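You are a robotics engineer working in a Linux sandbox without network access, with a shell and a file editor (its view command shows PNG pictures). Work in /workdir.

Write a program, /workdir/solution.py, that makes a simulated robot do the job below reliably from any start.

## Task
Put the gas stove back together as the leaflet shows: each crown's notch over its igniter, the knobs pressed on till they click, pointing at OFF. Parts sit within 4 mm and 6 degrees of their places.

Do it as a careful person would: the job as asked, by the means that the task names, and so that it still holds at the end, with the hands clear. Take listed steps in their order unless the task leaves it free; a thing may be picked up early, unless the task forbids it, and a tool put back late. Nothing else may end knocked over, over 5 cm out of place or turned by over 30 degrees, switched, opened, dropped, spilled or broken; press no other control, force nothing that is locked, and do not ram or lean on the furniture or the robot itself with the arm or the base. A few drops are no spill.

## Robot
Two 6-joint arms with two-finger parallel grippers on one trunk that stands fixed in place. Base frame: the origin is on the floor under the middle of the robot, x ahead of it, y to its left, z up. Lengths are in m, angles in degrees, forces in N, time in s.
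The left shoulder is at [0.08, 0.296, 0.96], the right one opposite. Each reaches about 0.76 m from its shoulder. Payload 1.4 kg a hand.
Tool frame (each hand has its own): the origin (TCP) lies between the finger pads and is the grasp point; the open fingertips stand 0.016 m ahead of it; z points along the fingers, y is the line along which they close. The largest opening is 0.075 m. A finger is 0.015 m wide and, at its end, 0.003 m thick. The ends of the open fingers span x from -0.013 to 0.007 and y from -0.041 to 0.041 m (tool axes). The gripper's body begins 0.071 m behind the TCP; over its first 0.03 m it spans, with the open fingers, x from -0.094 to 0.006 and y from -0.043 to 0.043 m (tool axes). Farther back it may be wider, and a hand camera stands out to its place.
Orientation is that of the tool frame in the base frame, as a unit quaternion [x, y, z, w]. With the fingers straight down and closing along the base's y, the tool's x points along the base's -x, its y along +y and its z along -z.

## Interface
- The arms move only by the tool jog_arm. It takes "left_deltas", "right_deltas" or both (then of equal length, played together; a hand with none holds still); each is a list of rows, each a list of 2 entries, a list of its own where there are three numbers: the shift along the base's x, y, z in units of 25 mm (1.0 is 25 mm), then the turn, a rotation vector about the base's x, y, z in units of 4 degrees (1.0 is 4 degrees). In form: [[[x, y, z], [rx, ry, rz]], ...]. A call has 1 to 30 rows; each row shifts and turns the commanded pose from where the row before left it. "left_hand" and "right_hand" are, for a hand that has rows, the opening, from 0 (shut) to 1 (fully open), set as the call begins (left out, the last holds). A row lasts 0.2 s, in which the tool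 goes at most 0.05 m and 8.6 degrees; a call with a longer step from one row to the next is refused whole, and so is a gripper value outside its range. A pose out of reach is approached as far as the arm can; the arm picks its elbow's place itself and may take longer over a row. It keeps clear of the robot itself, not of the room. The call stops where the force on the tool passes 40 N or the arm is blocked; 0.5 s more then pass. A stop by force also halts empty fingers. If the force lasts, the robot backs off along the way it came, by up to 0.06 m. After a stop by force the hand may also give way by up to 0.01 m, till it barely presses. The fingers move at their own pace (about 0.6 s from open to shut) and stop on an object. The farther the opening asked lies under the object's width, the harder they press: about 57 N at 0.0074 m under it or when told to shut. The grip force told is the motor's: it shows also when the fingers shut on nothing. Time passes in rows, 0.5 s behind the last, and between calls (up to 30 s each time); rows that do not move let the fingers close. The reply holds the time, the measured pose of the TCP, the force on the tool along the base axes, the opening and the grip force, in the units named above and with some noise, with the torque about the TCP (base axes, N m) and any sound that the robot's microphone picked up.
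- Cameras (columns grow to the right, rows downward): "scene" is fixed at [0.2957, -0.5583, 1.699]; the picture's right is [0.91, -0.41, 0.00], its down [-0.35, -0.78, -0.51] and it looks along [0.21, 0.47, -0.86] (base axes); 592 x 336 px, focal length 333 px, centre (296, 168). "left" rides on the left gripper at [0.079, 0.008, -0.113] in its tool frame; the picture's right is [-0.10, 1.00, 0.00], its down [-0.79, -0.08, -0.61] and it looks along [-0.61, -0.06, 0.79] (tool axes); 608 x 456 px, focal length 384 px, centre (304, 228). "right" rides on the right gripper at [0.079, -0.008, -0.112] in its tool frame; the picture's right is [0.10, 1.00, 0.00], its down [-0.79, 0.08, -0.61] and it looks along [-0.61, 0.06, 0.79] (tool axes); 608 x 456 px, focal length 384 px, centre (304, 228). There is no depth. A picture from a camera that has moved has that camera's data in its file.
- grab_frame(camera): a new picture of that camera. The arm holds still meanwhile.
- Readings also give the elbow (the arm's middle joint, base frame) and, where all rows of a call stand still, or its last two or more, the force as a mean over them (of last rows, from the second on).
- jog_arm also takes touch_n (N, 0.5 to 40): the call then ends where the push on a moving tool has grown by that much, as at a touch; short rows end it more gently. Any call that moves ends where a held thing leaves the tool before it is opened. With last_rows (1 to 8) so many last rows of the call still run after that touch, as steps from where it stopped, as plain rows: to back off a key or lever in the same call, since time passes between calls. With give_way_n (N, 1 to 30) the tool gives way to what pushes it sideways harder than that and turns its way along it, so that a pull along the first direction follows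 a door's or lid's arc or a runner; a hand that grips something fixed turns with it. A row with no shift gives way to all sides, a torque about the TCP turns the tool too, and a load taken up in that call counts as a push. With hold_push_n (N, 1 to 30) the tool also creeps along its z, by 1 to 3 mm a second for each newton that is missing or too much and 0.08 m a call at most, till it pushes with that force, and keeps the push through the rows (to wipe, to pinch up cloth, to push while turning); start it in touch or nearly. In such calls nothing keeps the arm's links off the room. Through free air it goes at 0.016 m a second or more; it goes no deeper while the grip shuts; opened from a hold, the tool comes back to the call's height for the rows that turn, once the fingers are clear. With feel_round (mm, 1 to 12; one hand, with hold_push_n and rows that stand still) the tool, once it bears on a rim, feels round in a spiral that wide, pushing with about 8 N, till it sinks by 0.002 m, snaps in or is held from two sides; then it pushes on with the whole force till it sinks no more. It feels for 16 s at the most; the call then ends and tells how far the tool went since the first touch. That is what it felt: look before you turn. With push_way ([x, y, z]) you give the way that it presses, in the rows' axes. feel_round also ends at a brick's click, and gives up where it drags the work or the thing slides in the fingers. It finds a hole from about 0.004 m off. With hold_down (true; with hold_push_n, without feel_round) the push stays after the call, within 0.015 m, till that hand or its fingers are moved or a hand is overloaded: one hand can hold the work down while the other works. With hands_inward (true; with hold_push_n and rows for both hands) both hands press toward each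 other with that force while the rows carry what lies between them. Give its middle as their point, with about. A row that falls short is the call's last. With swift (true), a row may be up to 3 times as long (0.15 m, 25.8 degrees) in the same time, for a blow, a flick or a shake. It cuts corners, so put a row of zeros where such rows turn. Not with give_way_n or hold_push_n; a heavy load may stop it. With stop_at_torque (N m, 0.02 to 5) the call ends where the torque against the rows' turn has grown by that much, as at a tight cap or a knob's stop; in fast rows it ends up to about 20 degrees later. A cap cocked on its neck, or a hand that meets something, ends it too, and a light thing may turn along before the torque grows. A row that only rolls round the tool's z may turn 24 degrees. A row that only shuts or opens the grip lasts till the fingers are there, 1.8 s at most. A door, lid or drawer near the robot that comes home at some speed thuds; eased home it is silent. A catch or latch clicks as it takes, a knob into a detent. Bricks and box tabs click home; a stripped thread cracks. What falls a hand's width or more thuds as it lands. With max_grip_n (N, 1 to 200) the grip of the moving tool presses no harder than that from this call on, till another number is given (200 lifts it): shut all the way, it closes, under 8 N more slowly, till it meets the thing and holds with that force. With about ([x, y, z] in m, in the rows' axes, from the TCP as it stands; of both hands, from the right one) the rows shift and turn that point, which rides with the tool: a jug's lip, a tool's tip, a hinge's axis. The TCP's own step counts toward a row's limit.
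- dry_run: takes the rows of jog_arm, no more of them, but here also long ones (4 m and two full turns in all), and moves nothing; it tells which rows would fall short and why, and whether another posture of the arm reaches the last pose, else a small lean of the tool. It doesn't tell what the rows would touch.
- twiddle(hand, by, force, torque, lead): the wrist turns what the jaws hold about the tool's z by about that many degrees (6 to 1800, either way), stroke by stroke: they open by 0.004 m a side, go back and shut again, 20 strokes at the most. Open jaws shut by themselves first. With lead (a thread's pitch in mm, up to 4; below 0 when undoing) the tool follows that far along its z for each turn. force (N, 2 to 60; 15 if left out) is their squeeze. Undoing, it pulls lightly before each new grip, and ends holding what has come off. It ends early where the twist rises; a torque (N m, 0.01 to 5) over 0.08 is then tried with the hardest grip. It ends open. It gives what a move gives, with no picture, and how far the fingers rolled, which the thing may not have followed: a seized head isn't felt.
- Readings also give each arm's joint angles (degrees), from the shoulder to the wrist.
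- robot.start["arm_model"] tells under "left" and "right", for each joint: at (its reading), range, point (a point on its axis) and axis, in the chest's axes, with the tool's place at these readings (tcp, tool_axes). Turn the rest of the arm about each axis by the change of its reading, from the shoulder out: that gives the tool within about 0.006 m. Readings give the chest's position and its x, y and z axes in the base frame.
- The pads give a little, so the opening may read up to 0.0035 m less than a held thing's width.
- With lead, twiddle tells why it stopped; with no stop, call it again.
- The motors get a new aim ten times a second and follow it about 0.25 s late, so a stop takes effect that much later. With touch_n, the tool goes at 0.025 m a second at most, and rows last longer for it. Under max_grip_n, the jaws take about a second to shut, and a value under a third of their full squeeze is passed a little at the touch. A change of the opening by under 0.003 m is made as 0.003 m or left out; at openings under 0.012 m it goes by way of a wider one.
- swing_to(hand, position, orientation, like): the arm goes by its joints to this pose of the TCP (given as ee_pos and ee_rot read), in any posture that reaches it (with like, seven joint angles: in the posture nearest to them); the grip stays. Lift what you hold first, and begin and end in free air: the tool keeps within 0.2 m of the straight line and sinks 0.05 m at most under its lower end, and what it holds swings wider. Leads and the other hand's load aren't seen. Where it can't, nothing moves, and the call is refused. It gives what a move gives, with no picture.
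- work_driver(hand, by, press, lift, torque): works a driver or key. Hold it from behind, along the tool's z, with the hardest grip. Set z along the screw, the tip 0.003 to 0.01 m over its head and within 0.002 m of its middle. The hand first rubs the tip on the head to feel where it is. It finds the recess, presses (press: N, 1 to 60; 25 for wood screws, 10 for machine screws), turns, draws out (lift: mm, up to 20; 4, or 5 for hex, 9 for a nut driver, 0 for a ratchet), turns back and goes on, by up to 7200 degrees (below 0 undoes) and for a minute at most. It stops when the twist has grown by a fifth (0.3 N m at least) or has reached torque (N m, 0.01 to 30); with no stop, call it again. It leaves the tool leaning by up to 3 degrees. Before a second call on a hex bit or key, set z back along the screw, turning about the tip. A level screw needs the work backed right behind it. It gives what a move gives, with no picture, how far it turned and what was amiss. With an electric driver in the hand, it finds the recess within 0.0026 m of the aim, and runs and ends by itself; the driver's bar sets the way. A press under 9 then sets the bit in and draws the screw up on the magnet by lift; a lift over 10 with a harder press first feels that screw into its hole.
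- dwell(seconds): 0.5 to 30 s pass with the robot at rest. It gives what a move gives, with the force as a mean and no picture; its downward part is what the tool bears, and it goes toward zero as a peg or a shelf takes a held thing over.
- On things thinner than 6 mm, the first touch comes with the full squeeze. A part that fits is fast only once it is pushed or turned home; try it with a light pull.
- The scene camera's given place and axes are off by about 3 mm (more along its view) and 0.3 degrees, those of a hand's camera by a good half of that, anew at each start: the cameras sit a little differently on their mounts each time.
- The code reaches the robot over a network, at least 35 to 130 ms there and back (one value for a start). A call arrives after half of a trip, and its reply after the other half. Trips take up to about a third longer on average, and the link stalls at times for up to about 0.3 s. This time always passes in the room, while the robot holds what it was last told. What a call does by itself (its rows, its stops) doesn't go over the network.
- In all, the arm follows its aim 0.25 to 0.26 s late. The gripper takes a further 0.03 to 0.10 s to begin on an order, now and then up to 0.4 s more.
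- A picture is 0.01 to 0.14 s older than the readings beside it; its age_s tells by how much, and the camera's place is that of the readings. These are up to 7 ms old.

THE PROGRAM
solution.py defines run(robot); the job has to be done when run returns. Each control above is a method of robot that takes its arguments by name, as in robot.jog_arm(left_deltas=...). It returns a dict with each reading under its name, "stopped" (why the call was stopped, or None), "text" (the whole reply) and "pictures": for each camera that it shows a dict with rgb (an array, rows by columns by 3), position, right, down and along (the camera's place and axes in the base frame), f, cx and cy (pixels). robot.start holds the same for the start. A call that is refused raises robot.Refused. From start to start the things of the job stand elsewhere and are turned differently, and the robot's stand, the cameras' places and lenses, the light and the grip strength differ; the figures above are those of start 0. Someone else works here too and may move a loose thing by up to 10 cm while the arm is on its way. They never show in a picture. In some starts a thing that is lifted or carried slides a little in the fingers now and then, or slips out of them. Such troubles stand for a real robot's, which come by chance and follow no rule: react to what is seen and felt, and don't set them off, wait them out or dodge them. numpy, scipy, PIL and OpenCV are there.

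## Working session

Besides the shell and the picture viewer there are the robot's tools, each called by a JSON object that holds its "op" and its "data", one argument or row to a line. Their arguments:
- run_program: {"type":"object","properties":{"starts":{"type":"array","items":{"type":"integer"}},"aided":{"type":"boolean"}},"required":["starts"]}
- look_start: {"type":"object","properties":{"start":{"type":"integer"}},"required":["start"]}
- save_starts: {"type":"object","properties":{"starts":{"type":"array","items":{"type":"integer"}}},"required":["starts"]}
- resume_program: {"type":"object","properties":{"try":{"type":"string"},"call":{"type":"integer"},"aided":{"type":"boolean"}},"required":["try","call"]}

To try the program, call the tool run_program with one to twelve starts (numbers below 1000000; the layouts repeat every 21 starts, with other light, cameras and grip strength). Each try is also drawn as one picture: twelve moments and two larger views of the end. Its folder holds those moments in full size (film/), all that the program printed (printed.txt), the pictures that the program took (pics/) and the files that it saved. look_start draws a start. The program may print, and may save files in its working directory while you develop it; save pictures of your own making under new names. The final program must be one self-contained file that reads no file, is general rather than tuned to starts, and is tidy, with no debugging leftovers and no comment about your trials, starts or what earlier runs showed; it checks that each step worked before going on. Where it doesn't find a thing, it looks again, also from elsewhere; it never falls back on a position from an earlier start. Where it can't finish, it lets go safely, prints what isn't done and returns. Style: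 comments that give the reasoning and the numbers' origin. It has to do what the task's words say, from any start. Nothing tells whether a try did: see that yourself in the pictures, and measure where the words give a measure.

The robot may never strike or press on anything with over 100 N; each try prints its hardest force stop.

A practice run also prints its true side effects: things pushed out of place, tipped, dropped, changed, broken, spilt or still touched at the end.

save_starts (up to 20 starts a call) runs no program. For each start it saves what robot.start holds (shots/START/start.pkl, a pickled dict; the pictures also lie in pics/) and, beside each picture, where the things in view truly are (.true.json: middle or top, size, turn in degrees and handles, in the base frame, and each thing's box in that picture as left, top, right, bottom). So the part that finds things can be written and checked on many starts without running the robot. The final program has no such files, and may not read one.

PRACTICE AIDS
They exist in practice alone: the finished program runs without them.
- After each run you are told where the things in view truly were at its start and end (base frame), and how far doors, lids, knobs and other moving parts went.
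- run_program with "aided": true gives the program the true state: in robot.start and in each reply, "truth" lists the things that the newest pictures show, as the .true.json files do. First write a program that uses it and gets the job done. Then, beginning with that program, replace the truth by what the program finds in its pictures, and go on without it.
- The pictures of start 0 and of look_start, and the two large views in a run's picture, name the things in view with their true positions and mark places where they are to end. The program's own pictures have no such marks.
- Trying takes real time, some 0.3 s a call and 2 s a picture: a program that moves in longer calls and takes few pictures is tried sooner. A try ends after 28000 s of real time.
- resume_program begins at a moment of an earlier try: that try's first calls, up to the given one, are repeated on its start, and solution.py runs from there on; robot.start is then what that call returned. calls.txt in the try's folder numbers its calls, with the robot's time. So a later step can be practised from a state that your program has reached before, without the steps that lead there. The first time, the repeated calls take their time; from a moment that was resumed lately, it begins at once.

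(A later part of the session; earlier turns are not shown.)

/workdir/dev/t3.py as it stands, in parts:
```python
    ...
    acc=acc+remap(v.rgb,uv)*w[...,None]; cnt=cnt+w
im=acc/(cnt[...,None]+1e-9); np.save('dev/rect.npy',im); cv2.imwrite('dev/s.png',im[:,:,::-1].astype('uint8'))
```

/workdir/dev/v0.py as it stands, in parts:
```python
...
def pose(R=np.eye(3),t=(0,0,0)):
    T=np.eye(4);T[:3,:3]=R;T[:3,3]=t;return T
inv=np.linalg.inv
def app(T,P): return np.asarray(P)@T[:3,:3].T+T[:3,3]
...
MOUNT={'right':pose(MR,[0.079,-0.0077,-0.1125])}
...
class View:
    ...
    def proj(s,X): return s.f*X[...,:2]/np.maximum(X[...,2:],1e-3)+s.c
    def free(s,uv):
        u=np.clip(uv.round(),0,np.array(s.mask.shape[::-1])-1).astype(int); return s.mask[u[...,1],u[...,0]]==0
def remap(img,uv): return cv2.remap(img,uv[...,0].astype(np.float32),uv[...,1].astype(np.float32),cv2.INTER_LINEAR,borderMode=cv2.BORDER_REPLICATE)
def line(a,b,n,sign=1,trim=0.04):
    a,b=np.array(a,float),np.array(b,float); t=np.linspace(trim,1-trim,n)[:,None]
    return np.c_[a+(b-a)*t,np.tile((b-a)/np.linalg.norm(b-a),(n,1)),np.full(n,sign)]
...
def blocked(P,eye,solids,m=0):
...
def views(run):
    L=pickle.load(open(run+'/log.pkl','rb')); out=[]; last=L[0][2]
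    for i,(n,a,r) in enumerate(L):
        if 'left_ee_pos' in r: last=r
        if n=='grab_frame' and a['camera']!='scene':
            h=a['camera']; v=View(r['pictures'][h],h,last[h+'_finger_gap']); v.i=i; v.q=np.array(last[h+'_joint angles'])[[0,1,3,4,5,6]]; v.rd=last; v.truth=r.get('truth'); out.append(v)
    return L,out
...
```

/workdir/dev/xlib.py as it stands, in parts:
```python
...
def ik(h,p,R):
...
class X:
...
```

```bash
cd /workdir; cat > dev/t5.py <<'E'
import sys; sys.path.insert(0,'dev')
from v0 import *; from kin import Kin
np.set_printoptions(linewidth=220,suppress=True)
F=pickle.load(open('dev/fits.pkl','rb'))
sk=lambda v:np.array([[0,-v[2],v[1]],[v[2],0,-v[0]],[-v[1],v[0],0]])
for s in(0,1,8):
  d=pickle.load(open(f'shots/{s}/start.pkl','rb'))
  for h in('right','left'):
    K=Kin(d['arm_model'][h],np.array(d['chest position']))
    fs=[f for k,f in F.items() if k[0]==s and f['h']==h and f['frac']>0.6]
    Es=[];Js=[];Rs=[];Ps=[];Q=[];tau=[]
    for f in fs:
        Ts=f['Ts']@pose(t=[0,0,-0.001]); Tt=Ts@inv(f['T'])@inv(MOUNT[h]); Tr=f['Tc']@inv(MOUNT[h])
        Es.append(np.r_[Tt[:3,3]-Tr[:3,3],Ro.from_matrix(Tt[:3,:3]@Tr[:3,:3].T).as_rotvec()])
        p,R,P,A=K.fk(f['q'],True); Js.append(np.vstack([np.cross(A,p-P).T,A.T])); Rs.append(R); Ps.append(p-Ts[:3,3]); Q.append(f['q'])
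        coms=[(P[1]+P[2])/2,(P[2]+P[3])/2,P[4],P[5]+R[:,2]*0.03]; ms=[1.3,1.0,0.7,0.9]; first=[0,0,1,2,3,3]
        tau.append([sum(A[j]@np.cross(c-P[j],[0,0,-9.81*m]) for c,m in list(zip(coms,ms))[first[j]:]) for j in range(6)])
    Es=np.array(Es);tau=np.array(tau);Q=np.array(Q); sc=np.r_[[1000]*3,[57.3]*3]
    print(s,h)
    def run(name,cols):
        A=[np.hstack([c(i) for c in cols]) for i in range(len(fs))]; W=np.r_[[1/0.0005]*3,[1/0.002]*3]
        M=np.vstack([a*W[:,None] for a in A]); y=(Es*W).ravel(); x=np.linalg.solve(M.T@M+np.eye(M.shape[1])/0.03**2,M.T@y)
        r=np.array([e-a@x for e,a in zip(Es,A)]); print('   %-12s'%name,(r.std(0)*sc).round(2),(x*57.3).round(1))
        return r
    Z=np.zeros((3,3))
    world=lambda i:np.block([[np.eye(3),-sk(Ps[i])[:,2:]],[Z,np.eye(3)[:,2:]]])*0.05
    mt=lambda i:np.vstack([Rs[i],Z])*0.1
    J=lambda i:Js[i]; Jr=lambda i:(Js[i]*np.array([0,0,0,1,1,1])[:,None])[:,3:]
    r=run('J+Jr',[J,Jr,world,mt])
    if (s,h) in[(0,'right'),(8,'right')]:
        for i in np.argsort(Q[:,3])[::2]:
            az=np.radians(Q[i,0]); B=Ro.from_euler('z',-az).as_matrix()
            print('      ',Q[i].round(0),tau[i,1:].round(2),(B@r[i,:3]*1000).round(1),(B@r[i,3:]*57.3).round(2))
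E
python3 dev/t5.py
```

```text
0 right
   J+Jr         [1.38 0.93 1.07 0.35 0.55 0.19] [-0.6  0.2  0.3  2.1 -1.9 -1.6 -0.9  2.1 -1.5  9.1  0.7 -3.3  2.1 -0.1 -0.1  1.1]
       [ 26.  26. 105.  16.  71. -22.] [9.44 5.8  1.17 0.16 0.  ] [ 0.8 -2.3 -0.9] [-0.02  0.33  0.02]
       [ 16.  18. 113.  23.  90.   6.] [8.25 5.62 1.   0.   0.  ] [ 0.1 -0.8  0.7] [0.18 0.03 0.21]
       [  9.  27.  96.  37.  74. -45.] [9.5  5.73 0.83 0.15 0.  ] [ 1.2 -0.4  1.7] [0.32 0.06 0.14]
       [ 21.  37.  74.  47.  74. -30.] [11.08  6.04  0.88  0.14  0.  ] [ 0.5 -1.2 -0. ] [ 0.03  0.24 -0.05]
       [ 34.  36.  74.  51.  90. -21.] [10.9   6.    0.83  0.    0.  ] [-3.1  2.  -2.2] [-1.61 -1.02 -0.58]
       [ 34.  36.  73.  52.  90. -21.] [10.93  6.01  0.84  0.    0.  ] [-2.8  4.  -2.2] [-1.59 -1.09 -0.33]
       [ 34.  36.  73.  52.  90. -21.] [10.92  6.01  0.83  0.    0.  ] [ 0.4 -0.2  0. ] [-0.07  0.18  0.21]
       [ 20.  57.  49.  54.  72. -57.] [13.11  6.03  0.84  0.16  0.  ] [0.5 0.8 1.2] [-0.03  0.26  0.11]
       [ 14.  40.  67.  56.  81. -20.] [11.37  5.94  0.75  0.09  0.  ] [ 0.6 -1.6  0.9] [ 0.19 -0.04 -0.08]
       [ 25.  33.  77.  60. 101.  47.] [10.35  5.76  0.59 -0.11  0.  ] [0.3 0.4 1.3] [0.11 0.17 0.04]
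       [ 18.  34.  63.  66.  79. -50.] [10.65  5.93  0.77  0.1   0.  ] [ 0.4 -1.8  0.3] [ 0.24 -0.1  -0.1 ]
       [ 22.  59.  34.  70. 106.  25.] [13.11  5.87  0.76 -0.15  0.  ] [-0.9  0.   1.7] [ 0.21  0.15 -0.  ]
       [ 26.  62.  37.  78. 113.  72.] [12.98  5.52  0.34 -0.22  0.  ] [0.8 0.4 1.4] [ 0.09  0.22 -0.18]
       [ -1.  40.  55.  79.  61. -67.] [10.94  5.58  0.45  0.28  0.  ] [ 0.3  0.7 -1. ] [ 0.52 -0.05  0.  ]
       [ -1.  40.  54.  79.  61. -67.] [10.94  5.58  0.46  0.28  0.  ] [ 0.1  0.9 -0.7] [ 0.49 -0.05  0.04]
       [ -1.  40.  53.  80.  61. -67.] [10.99  5.58  0.47  0.28  0.  ] [-0.2  0.8 -0.8] [ 0.5  -0.08  0.  ]
       [21. 38. 56. 82. 96. 24.] [10.67  5.53  0.42 -0.06 -0.  ] [ 0.5 -0.2  1.1] [ 0.01 -0.01 -0.14]
0 left
   J+Jr         [0.53 0.71 0.5  0.19 0.1  0.11] [-0.3  0.4 -0.1  2.3  0.6 -0.2 -0.8  0.6 -0.7  6.5 -4.9 -1.5  0.5  0.6 -1.   0.3]
1 right
   J+Jr         [0.41 0.75 0.48 0.17 0.15 0.13] [-0.1 -0.2 -0.1  0.9  1.   1.2 -0.1  0.9  1.3 -1.5  3.9 -5.6 -2.4 -0.2 -0.2  0.3]
1 left
   J+Jr         [0.51 0.55 0.53 0.11 0.09 0.11] [-0.6  0.3  0.2 -0.4 -3.2 -0.4  0.   1.7 -0.9  0.6  6.9 -1.6 -3.8 -1.1 -0.9  1.5]
8 right
   J+Jr         [1.47 1.15 2.07 0.21 0.47 0.13] [-0.5  0.7 -0.8  5.2 -1.2 -0.  -0.4  2.5  0.1 14.   0.5 -6.   3.  -1.9 -0.2  1.2]
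       [ 29.  12. 124.   8.  87.  -1.] [7.38 5.7  1.26 0.02 0.  ] [-1.6 -3.8 -2.3] [-0.22  0.21  0.2 ]
       [ 13.   4. 118.  25.  90.   0.] [ 6.68  6.11  1.18 -0.    0.  ] [-0.7  0.7 -0.5] [ 0.18 -0.22  0.36]
       [19. 44. 72. 34. 94.  0.] [12.07  6.19  1.11 -0.04  0.  ] [0.3 0.7 2. ] [0.1  0.09 0.22]
       [ 17.  35.  77.  41.  87. -14.] [10.97  6.18  1.03  0.03  0.  ] [-0.4  0.9  0.4] [-0.14  0.19  0.15]
       [ 13.  30.  83.  48.  68. -32.] [10.13  5.94  0.81  0.2   0.  ] [ 0.2 -1.2 -1. ] [-0.27  0.16  0.06]
       [ -7.  33.  79.  50.  59. -68.] [10.53  5.89  0.76  0.28  0.  ] [ 0.8 -0.7  1.2] [ 0.12  0.01 -0.1 ]
       [ -2.  22.  88.  51.  81. -32.] [9.19 5.99 0.82 0.09 0.  ] [0.2 1.5 2. ] [ 0.27 -0.27  0.06]
       [30. 44. 59. 53. 91. 14.] [12.01  6.14  0.94 -0.01  0.  ] [ 0.6  0.8 -1.1] [-0.3   0.34  0.17]
       [ -3.  10.  99.  56.  75. -32.] [7.3  5.9  0.72 0.15 0.  ] [-0.2  0.5 -0.1] [ 0.1  -0.27 -0.04]
       [ -3.   8. 100.  56.  74. -32.] [7.11 5.9  0.72 0.15 0.  ] [ 0.1  0.6 -0.4] [ 0.13 -0.29 -0.01]
       [ -3.   8. 100.  56.  74. -32.] [7.11 5.9  0.72 0.15 0.  ] [ 0.1  0.5 -0.3] [ 0.14 -0.31 -0.01]
       [  5.  27.  80.  57.  82. -32.] [9.78 5.93 0.74 0.08 0.  ] [0.7 0.  2. ] [-0.   -0.15 -0.08]
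       [ 22.  28.  77.  60.  84. -19.] [9.86 5.93 0.73 0.06 0.  ] [ 0.6 -0.8 -0.1] [-0.33  0.09 -0.02]
       [  1.  51.  43.  70.  77. -19.] [12.39  5.87  0.76  0.12  0.  ] [-2.7  2.1 -2. ] [ 0.12  0.6  -0.  ]
       [ 30.  61.  38.  71. 120.  69.] [13.08  5.73  0.55 -0.28  0.  ] [ 0.6  0.1 -0.9] [-0.09  0.16 -0.1 ]
       [  5.  52.  41.  80.  73. -47.] [12.23  5.59  0.5   0.16  0.  ] [1.  0.9 0.8] [-0.24 -0.5  -0.06]
       [  5.  52.  42.  80.  73. -47.] [12.17  5.56  0.44  0.16  0.  ] [0.4 0.5 0.3] [-0.24 -0.22 -0.05]
       [  5.  52.  42.  80.  73. -47.] [12.17  5.56  0.44  0.16  0.  ] [ 0.5 -1.8  0.1] [-0.26 -0.21 -0.3 ]
8 left
   J+Jr         [0.61 0.66 0.82 0.32 0.16 0.13] [-0.6  0.3  0.2 -0.7 -2.4  0.4 -0.9  2.  -0.2 -2.   4.8 -1.  -2.  -0.4 -1.6 -0.4]
```

```bash
cd /workdir; cat > dev/t6.py <<'E'
import sys; sys.path.insert(0,'dev')
from xlib import *
np.set_printoptions(linewidth=220,suppress=True)
for s in(0,1,8):
    L=pickle.load(open(f'runs/007_start{s}/log.pkl','rb'))
    for h in('right','left'):
        p=np.array(L[0][2][h+'_ee_pos']);R=Ro.from_quat(L[0][2][h+'_ee_rot']).as_matrix(); rows=[];small=[]
        qm0=None
        for n,a,r in L:
            if n=='jog_arm' and h+'_deltas' in a:
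                qs=[ik(h,p,R)[0]]
                for d,w in a[h+'_deltas']:
                    p=p+np.array(d)*0.025;R=Ro.from_rotvec(np.array(w)*4,degrees=True).as_matrix()@R
                    if np.abs(d).sum()>0: qs.append(ik(h,p,R)[0])
                qm=ik(h,r[h+'_ee_pos'],Ro.from_quat(r[h+'_ee_rot']).as_matrix())[0]
                if len(qs)>2 and qm is not None and qs[-1] is not None and qs[-2] is not None: rows.append((qs[-1]-qs[-2],qs[-1]-qm))
                elif len(qs)==2 and qm0 is not None and qm is not None: small.append((qs[-1]-qs[-2],qm-qm0,qs[-1]-qm))
                qm0=qm
        v=np.array([x[0] for x in rows]);e=np.array([x[1] for x in rows])
        print(s,h,'lag+',np.array([np.median(e[v[:,j]>0.4,j]) for j in range(6)]).round(2),'lag-',np.array([np.median(e[v[:,j]<-0.4,j]) for j in range(6)]).round(2),'sd',np.array([np.std(e[v[:,j]>0.4,j]) for j in range(6)]).round(2))
        if s==0 and h=='left':
            for x in small[-12:]: print('   dcmd',x[0].round(2),'dq',x[1].round(2),'lag',x[2].round(2))
E
python3 dev/t6.py
```

```text
0 right lag+ [ 0.22  0.2   0.55 -0.07  0.18 -0.02] lag- [-0.06 -0.46  0.   -0.25 -0.15 -0.12] sd [0.16 0.65 0.27 0.63 0.11 0.19]
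0 left lag+ [-0.17  0.27  0.14  0.01  0.36  0.22] lag- [-0.25 -0.2  -0.47 -0.24  0.06 -0.02] sd [0.13 0.62 0.4  0.67 0.2  0.15]
   dcmd [-0.23 -0.75  1.19 -0.44  0.12  0.2 ] dq [-0.18 -0.78  1.04 -0.16  0.06  0.16] lag [-0.36 -0.45  0.06 -0.13  0.41  0.25]
   dcmd [ 0.48 -0.37  0.58 -0.2  -0.25 -0.41] dq [ 0.2  -0.26  0.41 -0.25 -0.04 -0.07] lag [-0.09 -0.55  0.23 -0.07  0.21 -0.08]
   dcmd [-0.48  0.37 -0.58  0.2   0.25  0.41] dq [-0.19  0.01 -0.01 -0.    0.1   0.16] lag [-0.38 -0.19 -0.34  0.13  0.36  0.16]
   dcmd [ 0.   -0.29 -0.5   0.79  0.    0.  ] dq [-0.02 -0.2  -0.4   0.7  -0.02  0.03] lag [-0.35 -0.28 -0.44  0.22  0.37  0.14]
   dcmd [ 0.    0.29  0.5  -0.79  0.    0.  ] dq [ 0.03  0.05  0.01 -0.3  -0.06 -0.01] lag [-0.38 -0.04  0.05 -0.27  0.44  0.15]
   dcmd [ 0.12  0.37 -0.59  0.22 -0.06 -0.1 ] dq [ 0.06  0.03 -0.16  0.   -0.01 -0.08] lag [-0.33  0.31 -0.38 -0.05  0.38  0.12]
   dcmd [-0.28 -0.82  1.46 -0.69  0.13  0.25] dq [-0.35 -0.44  1.9  -1.01  0.13  0.06] lag [-0.35  0.06 -0.99  0.49  0.4   0.22]
   dcmd [ 0.38 -0.58  1.01 -0.36 -0.18 -0.34] dq [ 0.14 -0.63  1.07 -0.41  0.07 -0.05] lag [-0.11  0.11 -1.06  0.54  0.16 -0.08]
   dcmd [-0.38  0.58 -1.01  0.36  0.18  0.34] dq [-0.2  -0.04 -0.65  0.03 -0.02  0.22] lag [-0.29  0.73 -1.41  0.88  0.36  0.04]
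   dcmd [ 0.   -0.22 -0.54  0.76  0.    0.  ] dq [ 0.04  0.05 -0.6   0.8  -0.09 -0.15] lag [-0.32  0.46 -1.36  0.84  0.44  0.19]
   dcmd [ 0.    0.22  0.54 -0.76  0.    0.  ] dq [-0.09  0.1  -0.05 -0.44 -0.01  0.08] lag [-0.23  0.58 -0.77  0.52  0.46  0.11]
   dcmd [ 0.14  0.41 -0.72  0.34 -0.07 -0.13] dq [ 0.08  0.18 -0.3   0.27  0.09  0.04] lag [-0.18  0.81 -1.2   0.59  0.3  -0.06]
1 right lag+ [ 0.09  0.73 -0.29  0.25  0.2   0.24] lag- [-0.08 -0.03 -0.6  -0.05 -0.26 -0.07] sd [0.19 0.31 0.41 0.37 0.16 0.13]
1 left lag+ [ 0.18  0.5  -0.23 -0.01  0.22  0.12] lag- [ 0.07 -0.06 -0.46  0.02 -0.37 -0.3 ] sd [0.21 0.39 0.41 0.4  0.14 0.14]
8 right lag+ [-0.01  0.39 -0.02  0.34  0.34  0.34] lag- [-0.18 -0.09 -0.58  0.21 -0.12 -0.01] sd [0.14 0.41 0.72 0.82 0.14 0.2 ]
8 left lag+ [ 0.23  0.04  0.37 -0.19  0.2   0.22] lag- [ 0.01 -0.65  0.26 -0.36 -0.25 -0.31] sd [0.27 0.51 0.66 0.65 0.18 0.14]
```

```bash
cd /workdir; cat > dev/t7.py <<'E'
import sys; sys.path.insert(0,'dev')
from v0 import *
F=pickle.load(open('dev/fits.pkl','rb'))
acc=0;cnt=0
xs,ys=np.meshgrid(np.arange(-0.046,0.016,0.00005),np.arange(0.040,-0.032,-0.00005))
for s in (0,8):
  for v in views(f'runs/007_start{s}')[1]:
    k=(s,v.i)
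    if k not in F or F[k]['frac']<0.85: continue
    for i in(-1,0,1):
        P=np.stack([xs+0.135*i,ys-0.0757,0*xs],-1); X=app(F[k]['T'],P)
        if np.linalg.norm(X[700,900])>0.2: continue
        uv=v.proj(X); w=v.free(uv)*(X[...,2]>0.02)/np.linalg.norm(X,axis=2)**6
        g=remap(v.gray,uv); 
        if w.max()==0: continue
        acc=acc+g/np.median(g[w>0])*w; cnt=cnt+w
im=np.clip(acc/(cnt+1e-9)*220,0,255).astype('uint8'); im=cv2.cvtColor(im,cv2.COLOR_GRAY2BGR)
S=[(0.0,29.2,0.0,35.7)]
for x in range(-45,16,5): cv2.line(im,((x+46)*20,0),((x+46)*20,1440),(255,150,0),1); cv2.putText(im,str(x),((x+46)*20,15),0,0.5,(255,0,0))
for y in range(-30,40,5): cv2.line(im,(0,(40-y)*20),(1240,(40-y)*20),(255,150,0),1); cv2.putText(im,str(y),(0,(40-y)*20),0,0.5,(255,0,0))
cv2.imwrite('dev/s.png',np.vstack([im[:280],im[680:920],im[1200:]]))
E
python3 dev/t7.py
```

```text
(no output)
```

View /workdir/dev/s.png

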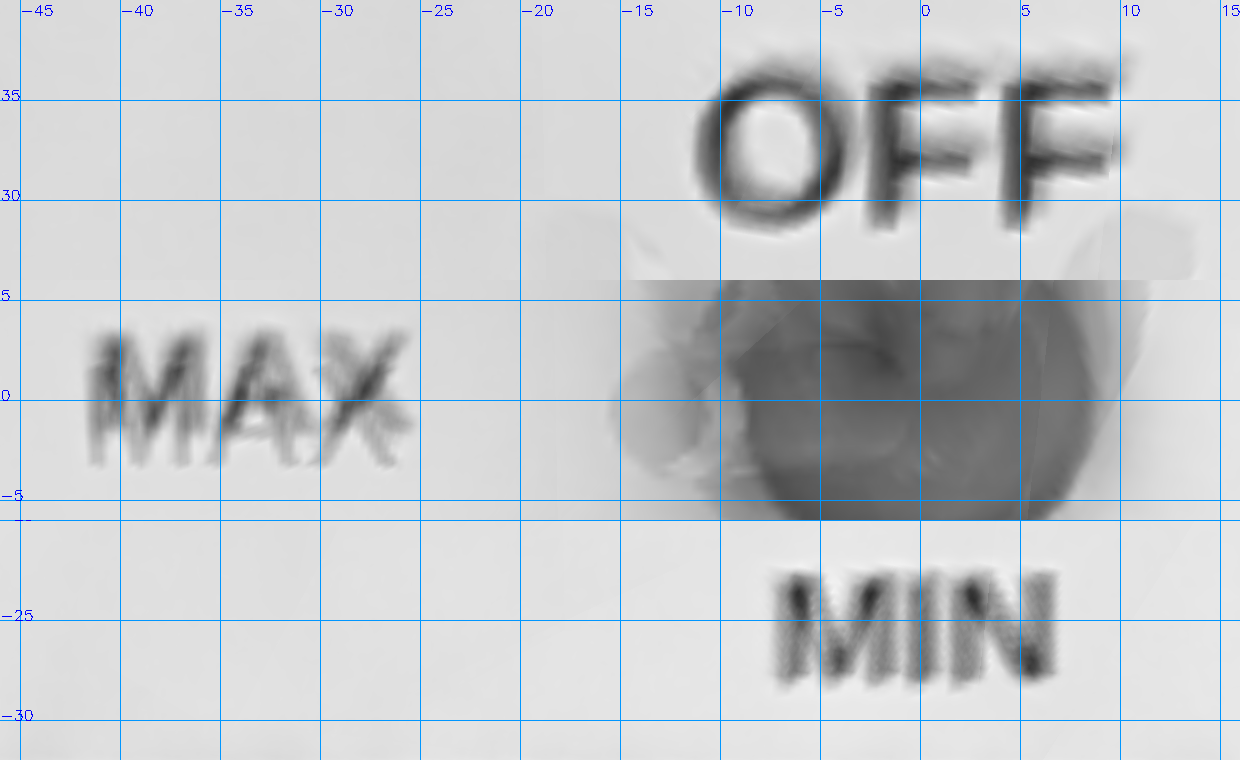

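```bash
cd /workdir; cat > dev/t7.py <<'E'
import sys; sys.path.insert(0,'dev')
from v0 import *
from scipy.optimize import least_squares
F=pickle.load(open('dev/fits.pkl','rb'))
WORDS={'OFF':(-0.0007,0.0326,0.014,0.007),'MAX':(-0.0335,0,0.011,0.006),'MIN':(-0.0003,-0.0254,0.010,0.006)}
def word(v,T,c,half):
    xs,ys=np.meshgrid(np.linspace(-1,1,57)*half[0],np.linspace(-1,1,29)*half[1]); P=np.stack([xs,ys,0*xs],-1)+c
    X=app(T,P); uv=v.proj(X)
    if not v.free(uv).all() or X[...,2].min()<0.03: return None
    g=remap(v.gray,uv); paper=cv2.morphologyEx(cv2.GaussianBlur(g,(0,0),1.5),cv2.MORPH_CLOSE,np.ones((21,21)))
    ink=1-g/paper; top=np.percentile(ink,95)
    if top<0.08: return None
    w=np.clip(ink-0.15*top,0,None)
    return v.proj(app(T,(P*w[...,None]).sum((0,1))/w.sum())),X[14,28,2]
obs={}
for s in (0,1,8):
  for v in views(f'runs/007_start{s}')[1]:
    k=(s,v.i)
    if k not in F or F[k]['frac']<0.8: continue
    T=F[k]['T']; eye=inv(T)[:3,3]
    for i in(-1,0,1):
        for n,(x,y,a,b) in WORDS.items():
            c=np.array([x+0.135*i,y-0.0757,0])
            if blocked(c[None],eye,[(0.135*i,-0.0757,0.004,0,0.015)],0.008)[0] or np.linalg.norm(eye-c)>0.28 or eye[2]/np.linalg.norm(eye-c)<0.35: continue
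            o=word(v,T,c,(a,b))
            if o: obs.setdefault((n,i),[]).append((v,T,o[0],c,s,v.h))
for (n,i),o in sorted(obs.items()):
    f=lambda P:np.concatenate([v.proj(app(T,P))-uv for v,T,uv,*_ in o])
    r=least_squares(f,o[0][3],loss='soft_l1',f_scale=0.3); e=r.fun.reshape(-1,2)
    print(n,i,len(o),((r.x-[0.135*i,-0.0757,0])*1000).round(2),'mad px',(np.median(np.abs(e),0)*1.5).round(2),'rms',e.std(0).round(2),[(s,e[[x[4]==s for x in o]].mean(0).round(2).tolist()) for s in(0,1,8) if any(x[4]==s for x in o)])
E
python3 dev/t7.py
```

```text
MAX -1 31 [-3.392e+01  2.000e-02  6.700e-01] mad px [0.4  0.23] rms [0.4  0.27] [(0, [0.25, -0.2]), (1, [-0.08, -0.03]), (8, [-0.33, 0.25])]
MAX 0 51 [-33.83  -0.07   0.83] mad px [0.25 0.18] rms [0.29 0.21] [(0, [0.13, -0.04]), (1, [-0.07, -0.04]), (8, [-0.27, 0.14])]
MAX 1 42 [-3.384e+01  2.000e-02  8.100e-01] mad px [0.49 0.2 ] rms [0.6  0.28] [(0, [0.31, 0.01]), (1, [-0.3, -0.11]), (8, [-0.1, 0.08])]
MIN -1 34 [ -0.4  -25.91   0.54] mad px [0.36 0.29] rms [0.35 0.3 ] [(0, [0.3, -0.19]), (1, [-0.06, -0.03]), (8, [-0.3, 0.28])]
MIN 0 66 [ -0.35 -25.96   0.66] mad px [0.27 0.28] rms [0.45 0.23] [(0, [0.18, -0.13]), (1, [-0.27, -0.03]), (8, [-0.11, 0.22])]
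MIN 1 46 [ -0.49 -25.71   0.4 ] mad px [0.29 0.15] rms [0.32 0.12] [(0, [0.19, -0.01]), (1, [-0.14, -0.06]), (8, [0.09, 0.01])]
OFF -1 10 [-0.79 32.35  0.75] mad px [0.26 0.19] rms [0.79 0.17] [(0, [-0.25, -0.05]), (1, [0.02, 0.02]), (8, [0.54, 0.03])]
OFF 0 24 [-1.05 32.46  0.63] mad px [0.28 0.08] rms [0.31 0.12] [(0, [0.14, -0.03]), (1, [-0.07, 0.05]), (8, [-0.03, -0.0])]
OFF 1 20 [-0.87 32.46  0.72] mad px [0.18 0.15] rms [0.18 0.17] [(0, [-0.08, -0.1]), (1, [-0.05, 0.05]), (8, [0.02, 0.05])]
```

```bash
cd /workdir; ls; ls dev runs; wc -l dev/*.py; cat dev/xlib.py; cat dev/v0.py
```

```text
dev
pics
runs
shots
solution.py
start0
dev:
G.pkl
ba0.py
body.py
fing.py
fits.pkl
kin.py
lay.png
lay.py
ov.py
ov.txt
ov0.png
ov18.png
ov9.png
rect.npy
s.png
sheet.py
t1.py
t2.py
t3.py
t4.py
t5.py
t6.py
t7.py
v0.py
xlib.py

runs:
002_start1
004_start0
005_start0
006_start0
006_start1
006_start8
007_start0
007_start1
007_start8
   32 dev/ba0.py
   33 dev/body.py
   28 dev/fing.py
   30 dev/kin.py
   30 dev/lay.py
   18 dev/ov.py
   19 dev/sheet.py
    8 dev/t1.py
   16 dev/t2.py
   36 dev/t3.py
   36 dev/t4.py
   33 dev/t5.py
   22 dev/t6.py
   30 dev/t7.py
  135 dev/v0.py
   50 dev/xlib.py
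  556 total
import numpy as np, pickle, time
from scipy.spatial.transform import Rotation as Ro
DOWN=np.diag([-1.,1,-1])
def rx(a): a=np.radians(a);c,s=np.cos(a),np.sin(a); return np.array([[1,0,0],[0,c,-s],[0,s,c]])
def ry(a): a=np.radians(a);c,s=np.cos(a),np.sin(a); return np.array([[c,0,s],[0,1,0],[-s,0,c]])
def rz(a): a=np.radians(a);c,s=np.cos(a),np.sin(a); return np.array([[c,-s,0],[s,c,0],[0,0,1]])
def ori(yaw=0,lean=0,roll=0):
    # lean>0: fingers point outward (along heading yaw)
    return rz(yaw)@ry(-lean)@rx(roll)@DOWN
BASE={'left':np.array([0.06,0.3,0.96]),'right':np.array([0.06,-0.3,0.96])}
L1,L2,L3=0.264,0.2523,0.074
def ik(h,p,R):
    W=np.array(p)-R@np.array([0.0445,0,0.1663])-BASE[h]
    az=np.degrees(np.arctan2(W[1],W[0])); Q=rz(-az)@R
    z=Q[:,2]; side=np.degrees(np.arcsin(np.clip(z[1],-1,1))); pit=np.degrees(np.arctan2(z[0],-z[2]))
    M=(ry(-pit)@rx(side)).T@Q@DOWN; roll=np.degrees(np.arctan2(M[1,0],M[0,0]))
    r=np.hypot(W[0],W[1])-0.02-L3*np.sin(np.radians(pit)); zz=W[2]+L3*np.cos(np.radians(pit))
    d=np.hypot(r,zz)
    if d>L1+L2: return None,d
    a=np.degrees(np.arccos((L1*L1+d*d-L2*L2)/(2*L1*d))); e=np.degrees(np.arccos((L1*L1+L2*L2-d*d)/(2*L1*L2)))
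    q1=90-np.degrees(np.arctan2(zz,r))-a
    fore=90-q1-(180-e)  # forearm elevation
    return np.array([az,q1,193.8-e,fore+76.2-pit+0*1,90+side,roll]),d
def azi(h,p): return np.degrees(np.arctan2(p[1]-BASE[h][1],p[0]-BASE[h][0]))
class X:
    def __init__(s,robot):
        s.r=robot; s.last=robot.start; s.log=[('start',{},robot.start)]
        s.cmd={h:s.pose(h) for h in('left','right')}
    def pose(s,h):
        return np.array(s.last[h+'_ee_pos'],float),Ro.from_quat(s.last[h+'_ee_rot']).as_matrix()
    def call(s,name,**k):
        r=getattr(s.r,name)(**k)
        if 'left_ee_pos' in r or 'right_ee_pos' in r: s.last={**s.last,**r}
        s.log.append((name,k,r)); return r
    def go(s,h,p,R=None,step=0.04,ang=7,still=1,**k):
        p0,R0=s.cmd[h]
        if R is None:R=R0
        p=np.array(p,float); d=p-p0; w=Ro.from_matrix(R@R0.T).as_rotvec(degrees=True)
        n=max(1,int(np.ceil(max(np.linalg.norm(d)/step,np.linalg.norm(w)/ang))))
        rows=[[(d/n/0.025).tolist(),(w/n/4).tolist()]]*n+[[[0,0,0],[0,0,0]]]*still
        while rows:
            r=s.call('jog_arm',**{h+'_deltas':rows[:30]},**k); rows=rows[30:]
        s.cmd[h]=(p,R)
        q,Q=s.pose(h)
        print(len(s.log)-1,h,'go',p.round(4),'err mm',((q-p)*1000).round(1),'deg',Ro.from_matrix(Q@R.T).as_rotvec(degrees=True).round(2),'F',r.get(h+'_force'),'stop',r['stopped'],'t',r['t'],[ (k,v) for k,v in r.items() if 'reach' in k or 'sound' in k or 'heard' in k])
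        if any('reach' in k for k in r) or r['stopped']: s.cmd[h]=(q,Q)
        return r
    def pic(s,c):
        return s.call('grab_frame',camera=c)
    def save(s): pickle.dump(s.log,open('log.pkl','wb'))
import numpy as np, cv2, pickle
from scipy.spatial.transform import Rotation as Ro
from scipy.ndimage import gaussian_filter1d
def pose(R=np.eye(3),t=(0,0,0)):
    T=np.eye(4);T[:3,:3]=R;T[:3,3]=t;return T
inv=np.linalg.inv
def app(T,P): return np.asarray(P)@T[:3,:3].T+T[:3,3]
def expm(v): return pose(Ro.from_rotvec(v[3:]).as_matrix(),v[:3])
def logm(T): return np.r_[T[:3,3],Ro.from_matrix(T[:3,:3]).as_rotvec()]
def rzm(a): return Ro.from_euler('z',a,degrees=True).as_matrix()
MR=Ro.from_matrix([[0.0974,-0.7871,-0.6091],[0.9952,0.0771,0.0596],[0,-0.6120,0.7908]]).as_matrix()
MOUNT={'right':pose(MR,[0.079,-0.0077,-0.1125])}
S=np.diag([1,-1,1.]);MOUNT['left']=pose(S@MR@np.diag([-1,1,1.]),[0.079,0.0077,-0.1125])
FA=np.array([[6.4,1.5,11],[7.9,5.5,-20],[9,23,-60],[6.5,23.5,-66],[-40,25,-70],[-75,-0.5,-55],[-6,-0.5,15],[6.4,-1,11]])/1000
FB=np.array([[7,2,11],[7.8,7,-19],[5,25,-53],[6,26,-68],[-40,25,-70],[-75,-0.5,-55],[-6,-0.5,15],[6.4,-1,11]])/1000
RACK=np.array([[5,-35,-66],[5,26,-66],[5,26,-85],[5,-35,-85]])/1000
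class View:
    def __init__(s,p,h=None,gap=0.075,mount=None):
        s.rgb=p['rgb'].astype(np.float32); s.f=p['f']; s.c=np.array([p['cx'],p['cy']])-0.5; s.h=h
        s.T=pose(Ro.from_matrix(np.array([p['right'],p['down'],p['along']]).T).as_matrix(),p['position'])
        s.gray=s.rgb@np.float32([0.2,0.5,0.3]); s.gap=gap
        m=np.zeros(s.gray.shape,np.uint8)
        if h:
            Ti=inv(MOUNT[h] if mount is None else mount); sg=1 if h=='right' else -1
            for F,k in((FA,sg),(FB,-sg),(RACK,-sg)):
                cv2.fillPoly(m,[s.proj(app(Ti,(F+[0,gap/2,0])*[1,k,1])).round().astype(np.int32)],1)
            m[-42:]=1
        s.hand=m; s.mask=cv2.dilate(m,np.ones((21,21),np.uint8)); s.mask[:3]=s.mask[-3:]=1; s.mask[:,:3]=s.mask[:,-3:]=1
    def proj(s,X): return s.f*X[...,:2]/np.maximum(X[...,2:],1e-3)+s.c
    def free(s,uv):
        u=np.clip(uv.round(),0,np.array(s.mask.shape[::-1])-1).astype(int); return s.mask[u[...,1],u[...,0]]==0
def remap(img,uv): return cv2.remap(img,uv[...,0].astype(np.float32),uv[...,1].astype(np.float32),cv2.INTER_LINEAR,borderMode=cv2.BORDER_REPLICATE)
def line(a,b,n,sign=1,trim=0.04):
    a,b=np.array(a,float),np.array(b,float); t=np.linspace(trim,1-trim,n)[:,None]
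    return np.c_[a+(b-a)*t,np.tile((b-a)/np.linalg.norm(b-a),(n,1)),np.full(n,sign)]
def ring(x,y,z,r,n,sign=1):
    a=(np.arange(n)+0.5)*2*np.pi/n; c,s=np.cos(a),np.sin(a)
    return np.c_[x+r*c,y+r*s,np.full(n,z),-s,c,0*a,np.full(n,sign)]
def cyl_outline(x,y,r,z0,z1,eye,n,sign=1,nside=3):
    # ccw seen from above; sign +1: outside brighter
    E=ring(x,y,z1,r,n,sign); near=((eye[:2]-E[:,:2])*(E[:,:2]-[x,y])).sum(1)>0
    E[near,2]=z0
    d=eye[:2]-[x,y]; D=np.linalg.norm(d); out=[E]
    if D>r*1.2 and nside:
        a0=np.arctan2(d[1],d[0]); b=np.arccos(r/D)
        for a,za,zb in((a0+b,z0,z1),(a0-b,z1,z0)):
            px,py=x+r*np.cos(a),y+r*np.sin(a); out.append(line((px,py,za),(px,py,zb),nside,sign,0.2))
    return np.vstack(out)
def blocked(P,eye,solids,m=0):
    D=eye-P; D=np.where(np.abs(D)<1e-9,1e-9,D); out=np.zeros(len(P),bool)
    for s in solids:
        if len(s)==5:
            x,y,r,z0,z1=s; o=P[:,:2]-[x,y]; a=(D[:,:2]**2).sum(1); b=(o*D[:,:2]).sum(1); q=b*b-a*((o*o).sum(1)-(r+m)**2)
            w=np.sqrt(np.maximum(q,0)); ta,tb=(z0-m-P[:,2])/D[:,2],(z1+m-P[:,2])/D[:,2]
            lo=np.maximum((-b-w)/a,np.minimum(ta,tb)); hi=np.minimum((-b+w)/a,np.maximum(ta,tb))
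        else:
            ta,tb=(np.array(s[0::2])-m-P)/D,(np.array(s[1::2])+m-P)/D
            lo=np.minimum(ta,tb).max(1); hi=np.maximum(ta,tb).min(1)
        out|=(np.minimum(hi,1)>np.maximum(lo,0)+1e-6)
    return out
def normals(v,T,E):
    X=app(T,E[:,:3]); uv=v.proj(X); t=v.proj(X+E[:,3:6]@T[:3,:3].T*1e-4)-uv; t/=np.linalg.norm(t,axis=1)[:,None]+1e-12
    return X,uv,np.c_[-t[:,1],t[:,0]]
def search(v,uv,n,sign,reach,img=None):
    offs=np.arange(-reach-3,reach+3.01,0.5); t=n[:,::-1]*[1,-1]; pts=uv[:,None]+n[:,None]*offs[None,:,None]
    img=v.gray if img is None else img
    prof=sum(remap(img,pts+k*t[:,None]) for k in(-1.5,0,1.5))/3
    g=gaussian_filter1d(prof,1.6,axis=1,order=1)*2
    if g.ndim==3: sc=np.linalg.norm(g,axis=2); lev=gaussian_filter1d(prof.max(2),3,axis=1)
    else: sc=np.where(sign[:,None]==0,np.abs(g),g*sign[:,None]); lev=gaussian_filter1d(prof,3,axis=1)
    rel=sc/(lev+25)
    pk=(sc[:,1:-1]>sc[:,:-2])&(sc[:,1:-1]>=sc[:,2:])&(np.abs(offs[1:-1])<=reach)&v.free(pts[:,1:-1])
    val=np.where(pk,rel[:,1:-1]*np.exp(-0.5*(offs[1:-1]/(0.8*reach))**2),0); k=val.argmax(1)+1; i=np.arange(len(uv))
    a,b,c=sc[i,k-1],sc[i,k],sc[i,k+1]
    d=offs[k]+0.25*(a-c)/np.minimum(a-2*b+c,-1e-6)
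    return d,np.where(val.max(1)>0,rel[i,k],0)
def fit(v,T,edges,sig,reaches=(10,5,3,2),T0=None,thr=0.025,img=None):
    T0=T if T0 is None else T0; W=np.diag(1/np.array(sig)**2)
    for reach in reaches:
        E=edges(inv(T)[:3,3]); X,uv,n=normals(v,T,E); ok=v.free(uv)&(X[:,2]>0.02); E,uv,n=E[ok],uv[ok],n[ok]
        if len(E)<8: return None
        d,st=search(v,uv,n,E[:,6],reach,img); tgt=uv+n*d[:,None]; w0=np.clip((st-thr)/thr,0,1)
        for it in range(5):
            X=app(T,E[:,:3]); r=((tgt-v.proj(X))*n).sum(1)
            g=np.c_[n,-(n*X[:,:2]).sum(1)/X[:,2]]*v.f/X[:,2:]@T[:3,:3]; J=np.c_[g,np.cross(E[:,:3],g)]
            c=max(0.5,reach*0.5*0.7**it); w=w0/(1+(r/c)**2)**2/1.0**2
            H=J.T@(J*w[:,None])+W; T=T@expm(np.linalg.solve(H,J.T@(w*r)+W@logm(inv(T)@T0)))
    good=(np.abs(r)<1)&(w0>0.3)
    return dict(T=T,H=H,E=E,tgt=tgt,n=n,r=r,w=w,good=good,frac=good.mean())
def coarse(v,T,edges,rng=60,rolls=(-6,-4,-2,0,2,4,6)):
    g=cv2.GaussianBlur(np.log(v.gray+25),(0,0),2.5); gx,gy=cv2.Sobel(g,-1,1,0)/8,cv2.Sobel(g,-1,0,1)/8
    gx[v.mask>0]=0;gy[v.mask>0]=0; nm=np.hypot(gx,gy)+0.015; gx=np.pad(gx/nm,2*rng+60);gy=np.pad(gy/nm,2*rng+60)
    E=edges(inv(T)[:3,3]); best=(-1,)
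    for ro in rolls:
        Q=pose(rzm(ro)); X,uv,n=normals(v,Q@T,E); ok=(X[:,2]>0.02)&(np.abs(uv-v.c)<v.c+rng).all(1)
        sc=0
        for (u,w),nn,sg in zip((uv[ok]+2*rng+60).round().astype(int),n[ok],E[ok,6]):
            sl=np.s_[w-rng:w+rng+1:2,u-rng:u+rng+1:2]; a=gx[sl]*nn[0]+gy[sl]*nn[1]; sc=sc+(np.maximum(a*sg,0) if sg else np.abs(a))**2
        j,i=np.unravel_index(np.argmax(sc),sc.shape)
        if sc.max()>best[0]: best=(sc.max(),expm([0,0,0,-(2*j-rng)/v.f*0.92,(2*i-rng)/v.f*0.88,0])@Q@T)
    return best[1]
def draw(v,res,T=None,E=None,flip=False):
    im=v.rgb[:,:,::-1].astype(np.uint8).copy()
    for r in ([res] if isinstance(res,dict) else res or []):
        if r is None: continue
        for p,g in zip(v.proj(app(r['T'],r['E'][:,:3])),r['good']): cv2.circle(im,tuple((p*16).round().astype(int).tolist()),14,(0,255,0) if g else (0,0,255),-1,cv2.LINE_AA,4)
    return im
def views(run):
    L=pickle.load(open(run+'/log.pkl','rb')); out=[]; last=L[0][2]
    for i,(n,a,r) in enumerate(L):
        if 'left_ee_pos' in r: last=r
        if n=='grab_frame' and a['camera']!='scene':
            h=a['camera']; v=View(r['pictures'][h],h,last[h+'_finger_gap']); v.i=i; v.q=np.array(last[h+'_joint angles'])[[0,1,3,4,5,6]]; v.rd=last; v.truth=r.get('truth'); out.append(v)
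    return L,out
G=dict(p=0.135,a=0.058,aw=0.058,yb=0.035,dz=0.005,dw=0.005,rc=0.014,zc=0.008,ys=-0.0755,rs=0.00875,hs=0.003,W=0.21,D=0.11,Db=0.11,Wb=0.21,Df=0.11,H=0.048)
def stove_edges(eye,g=G,tag=False):
    out=[]
    for i in(-1,0,1):
        x=i*g['p']; C=[(x-g['aw'],g['yb']-g['a']),(x+g['aw'],g['yb']-g['a']),(x+g['aw'],g['yb']+g['a']),(x-g['aw'],g['yb']+g['a'])]
        for k in range(4):
            A,B=np.array(C[k]),np.array(C[(k+1)%4]); t=B-A; wall=(eye[:2]-A)@[-t[1],t[0]]>0
            out.append((1 if wall else 0,line((*A,0),(*B,0),16,1,0.1)))
            if wall: out.append((6,line((*A,-g['dw']),(*B,-g['dw']),8,1,0.2)))
        out.append((2,cyl_outline(x,g['yb'],g['rc'],-g['dz'],g['zc'],eye,24)))
        out.append((3,cyl_outline(x,g['ys'],g['rs'],0,g['hs'],eye,20,1,0)))
    C=[(-g['W'],-g['Df']),(g['W'],-g['Df']),(g['W'],g['D']),(-g['W'],g['D'])]; Cb=[(-g['Wb'],-g['Db']),(g['Wb'],-g['Db']),(g['Wb'],g['D']),(-g['Wb'],g['D'])]
    for k in range(4):
        A,B=np.array(C[k]),np.array(C[(k+1)%4]); t=B-A; wall=(eye[:2]-A)@[t[1],-t[0]]>0
        if wall: out.append((5,line((*Cb[k],-g['H']),(*Cb[(k+1)%4],-g['H']),30 if k%2==0 else 20,-1)))
        else: out.append((4,line((*A,0),(*B,0),30 if k%2==0 else 20,-1)))
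    E=np.vstack([np.c_[e,np.full(len(e),k)] for k,e in out]); E=np.c_[E,np.arange(len(E))]
    if tag: return E
    ign=[(i*G['p'],G['yb']-r,0.0035,-0.005,0.016) for i,r in zip((-1,0,1),(0.0257,0.0193,0.0222))]+[(i*G['p'],G['ys'],0.005,0.003,0.015) for i in(-1,0,1)]
    cups=[(i*G['p'],G['yb'],0.016,-0.005,0.01) for i in(-1,0,1)]
    return E[~blocked(E[:,:3],eye,ign)&~(blocked(E[:,:3],eye,cups)&(E[:,7]!=2))]
```

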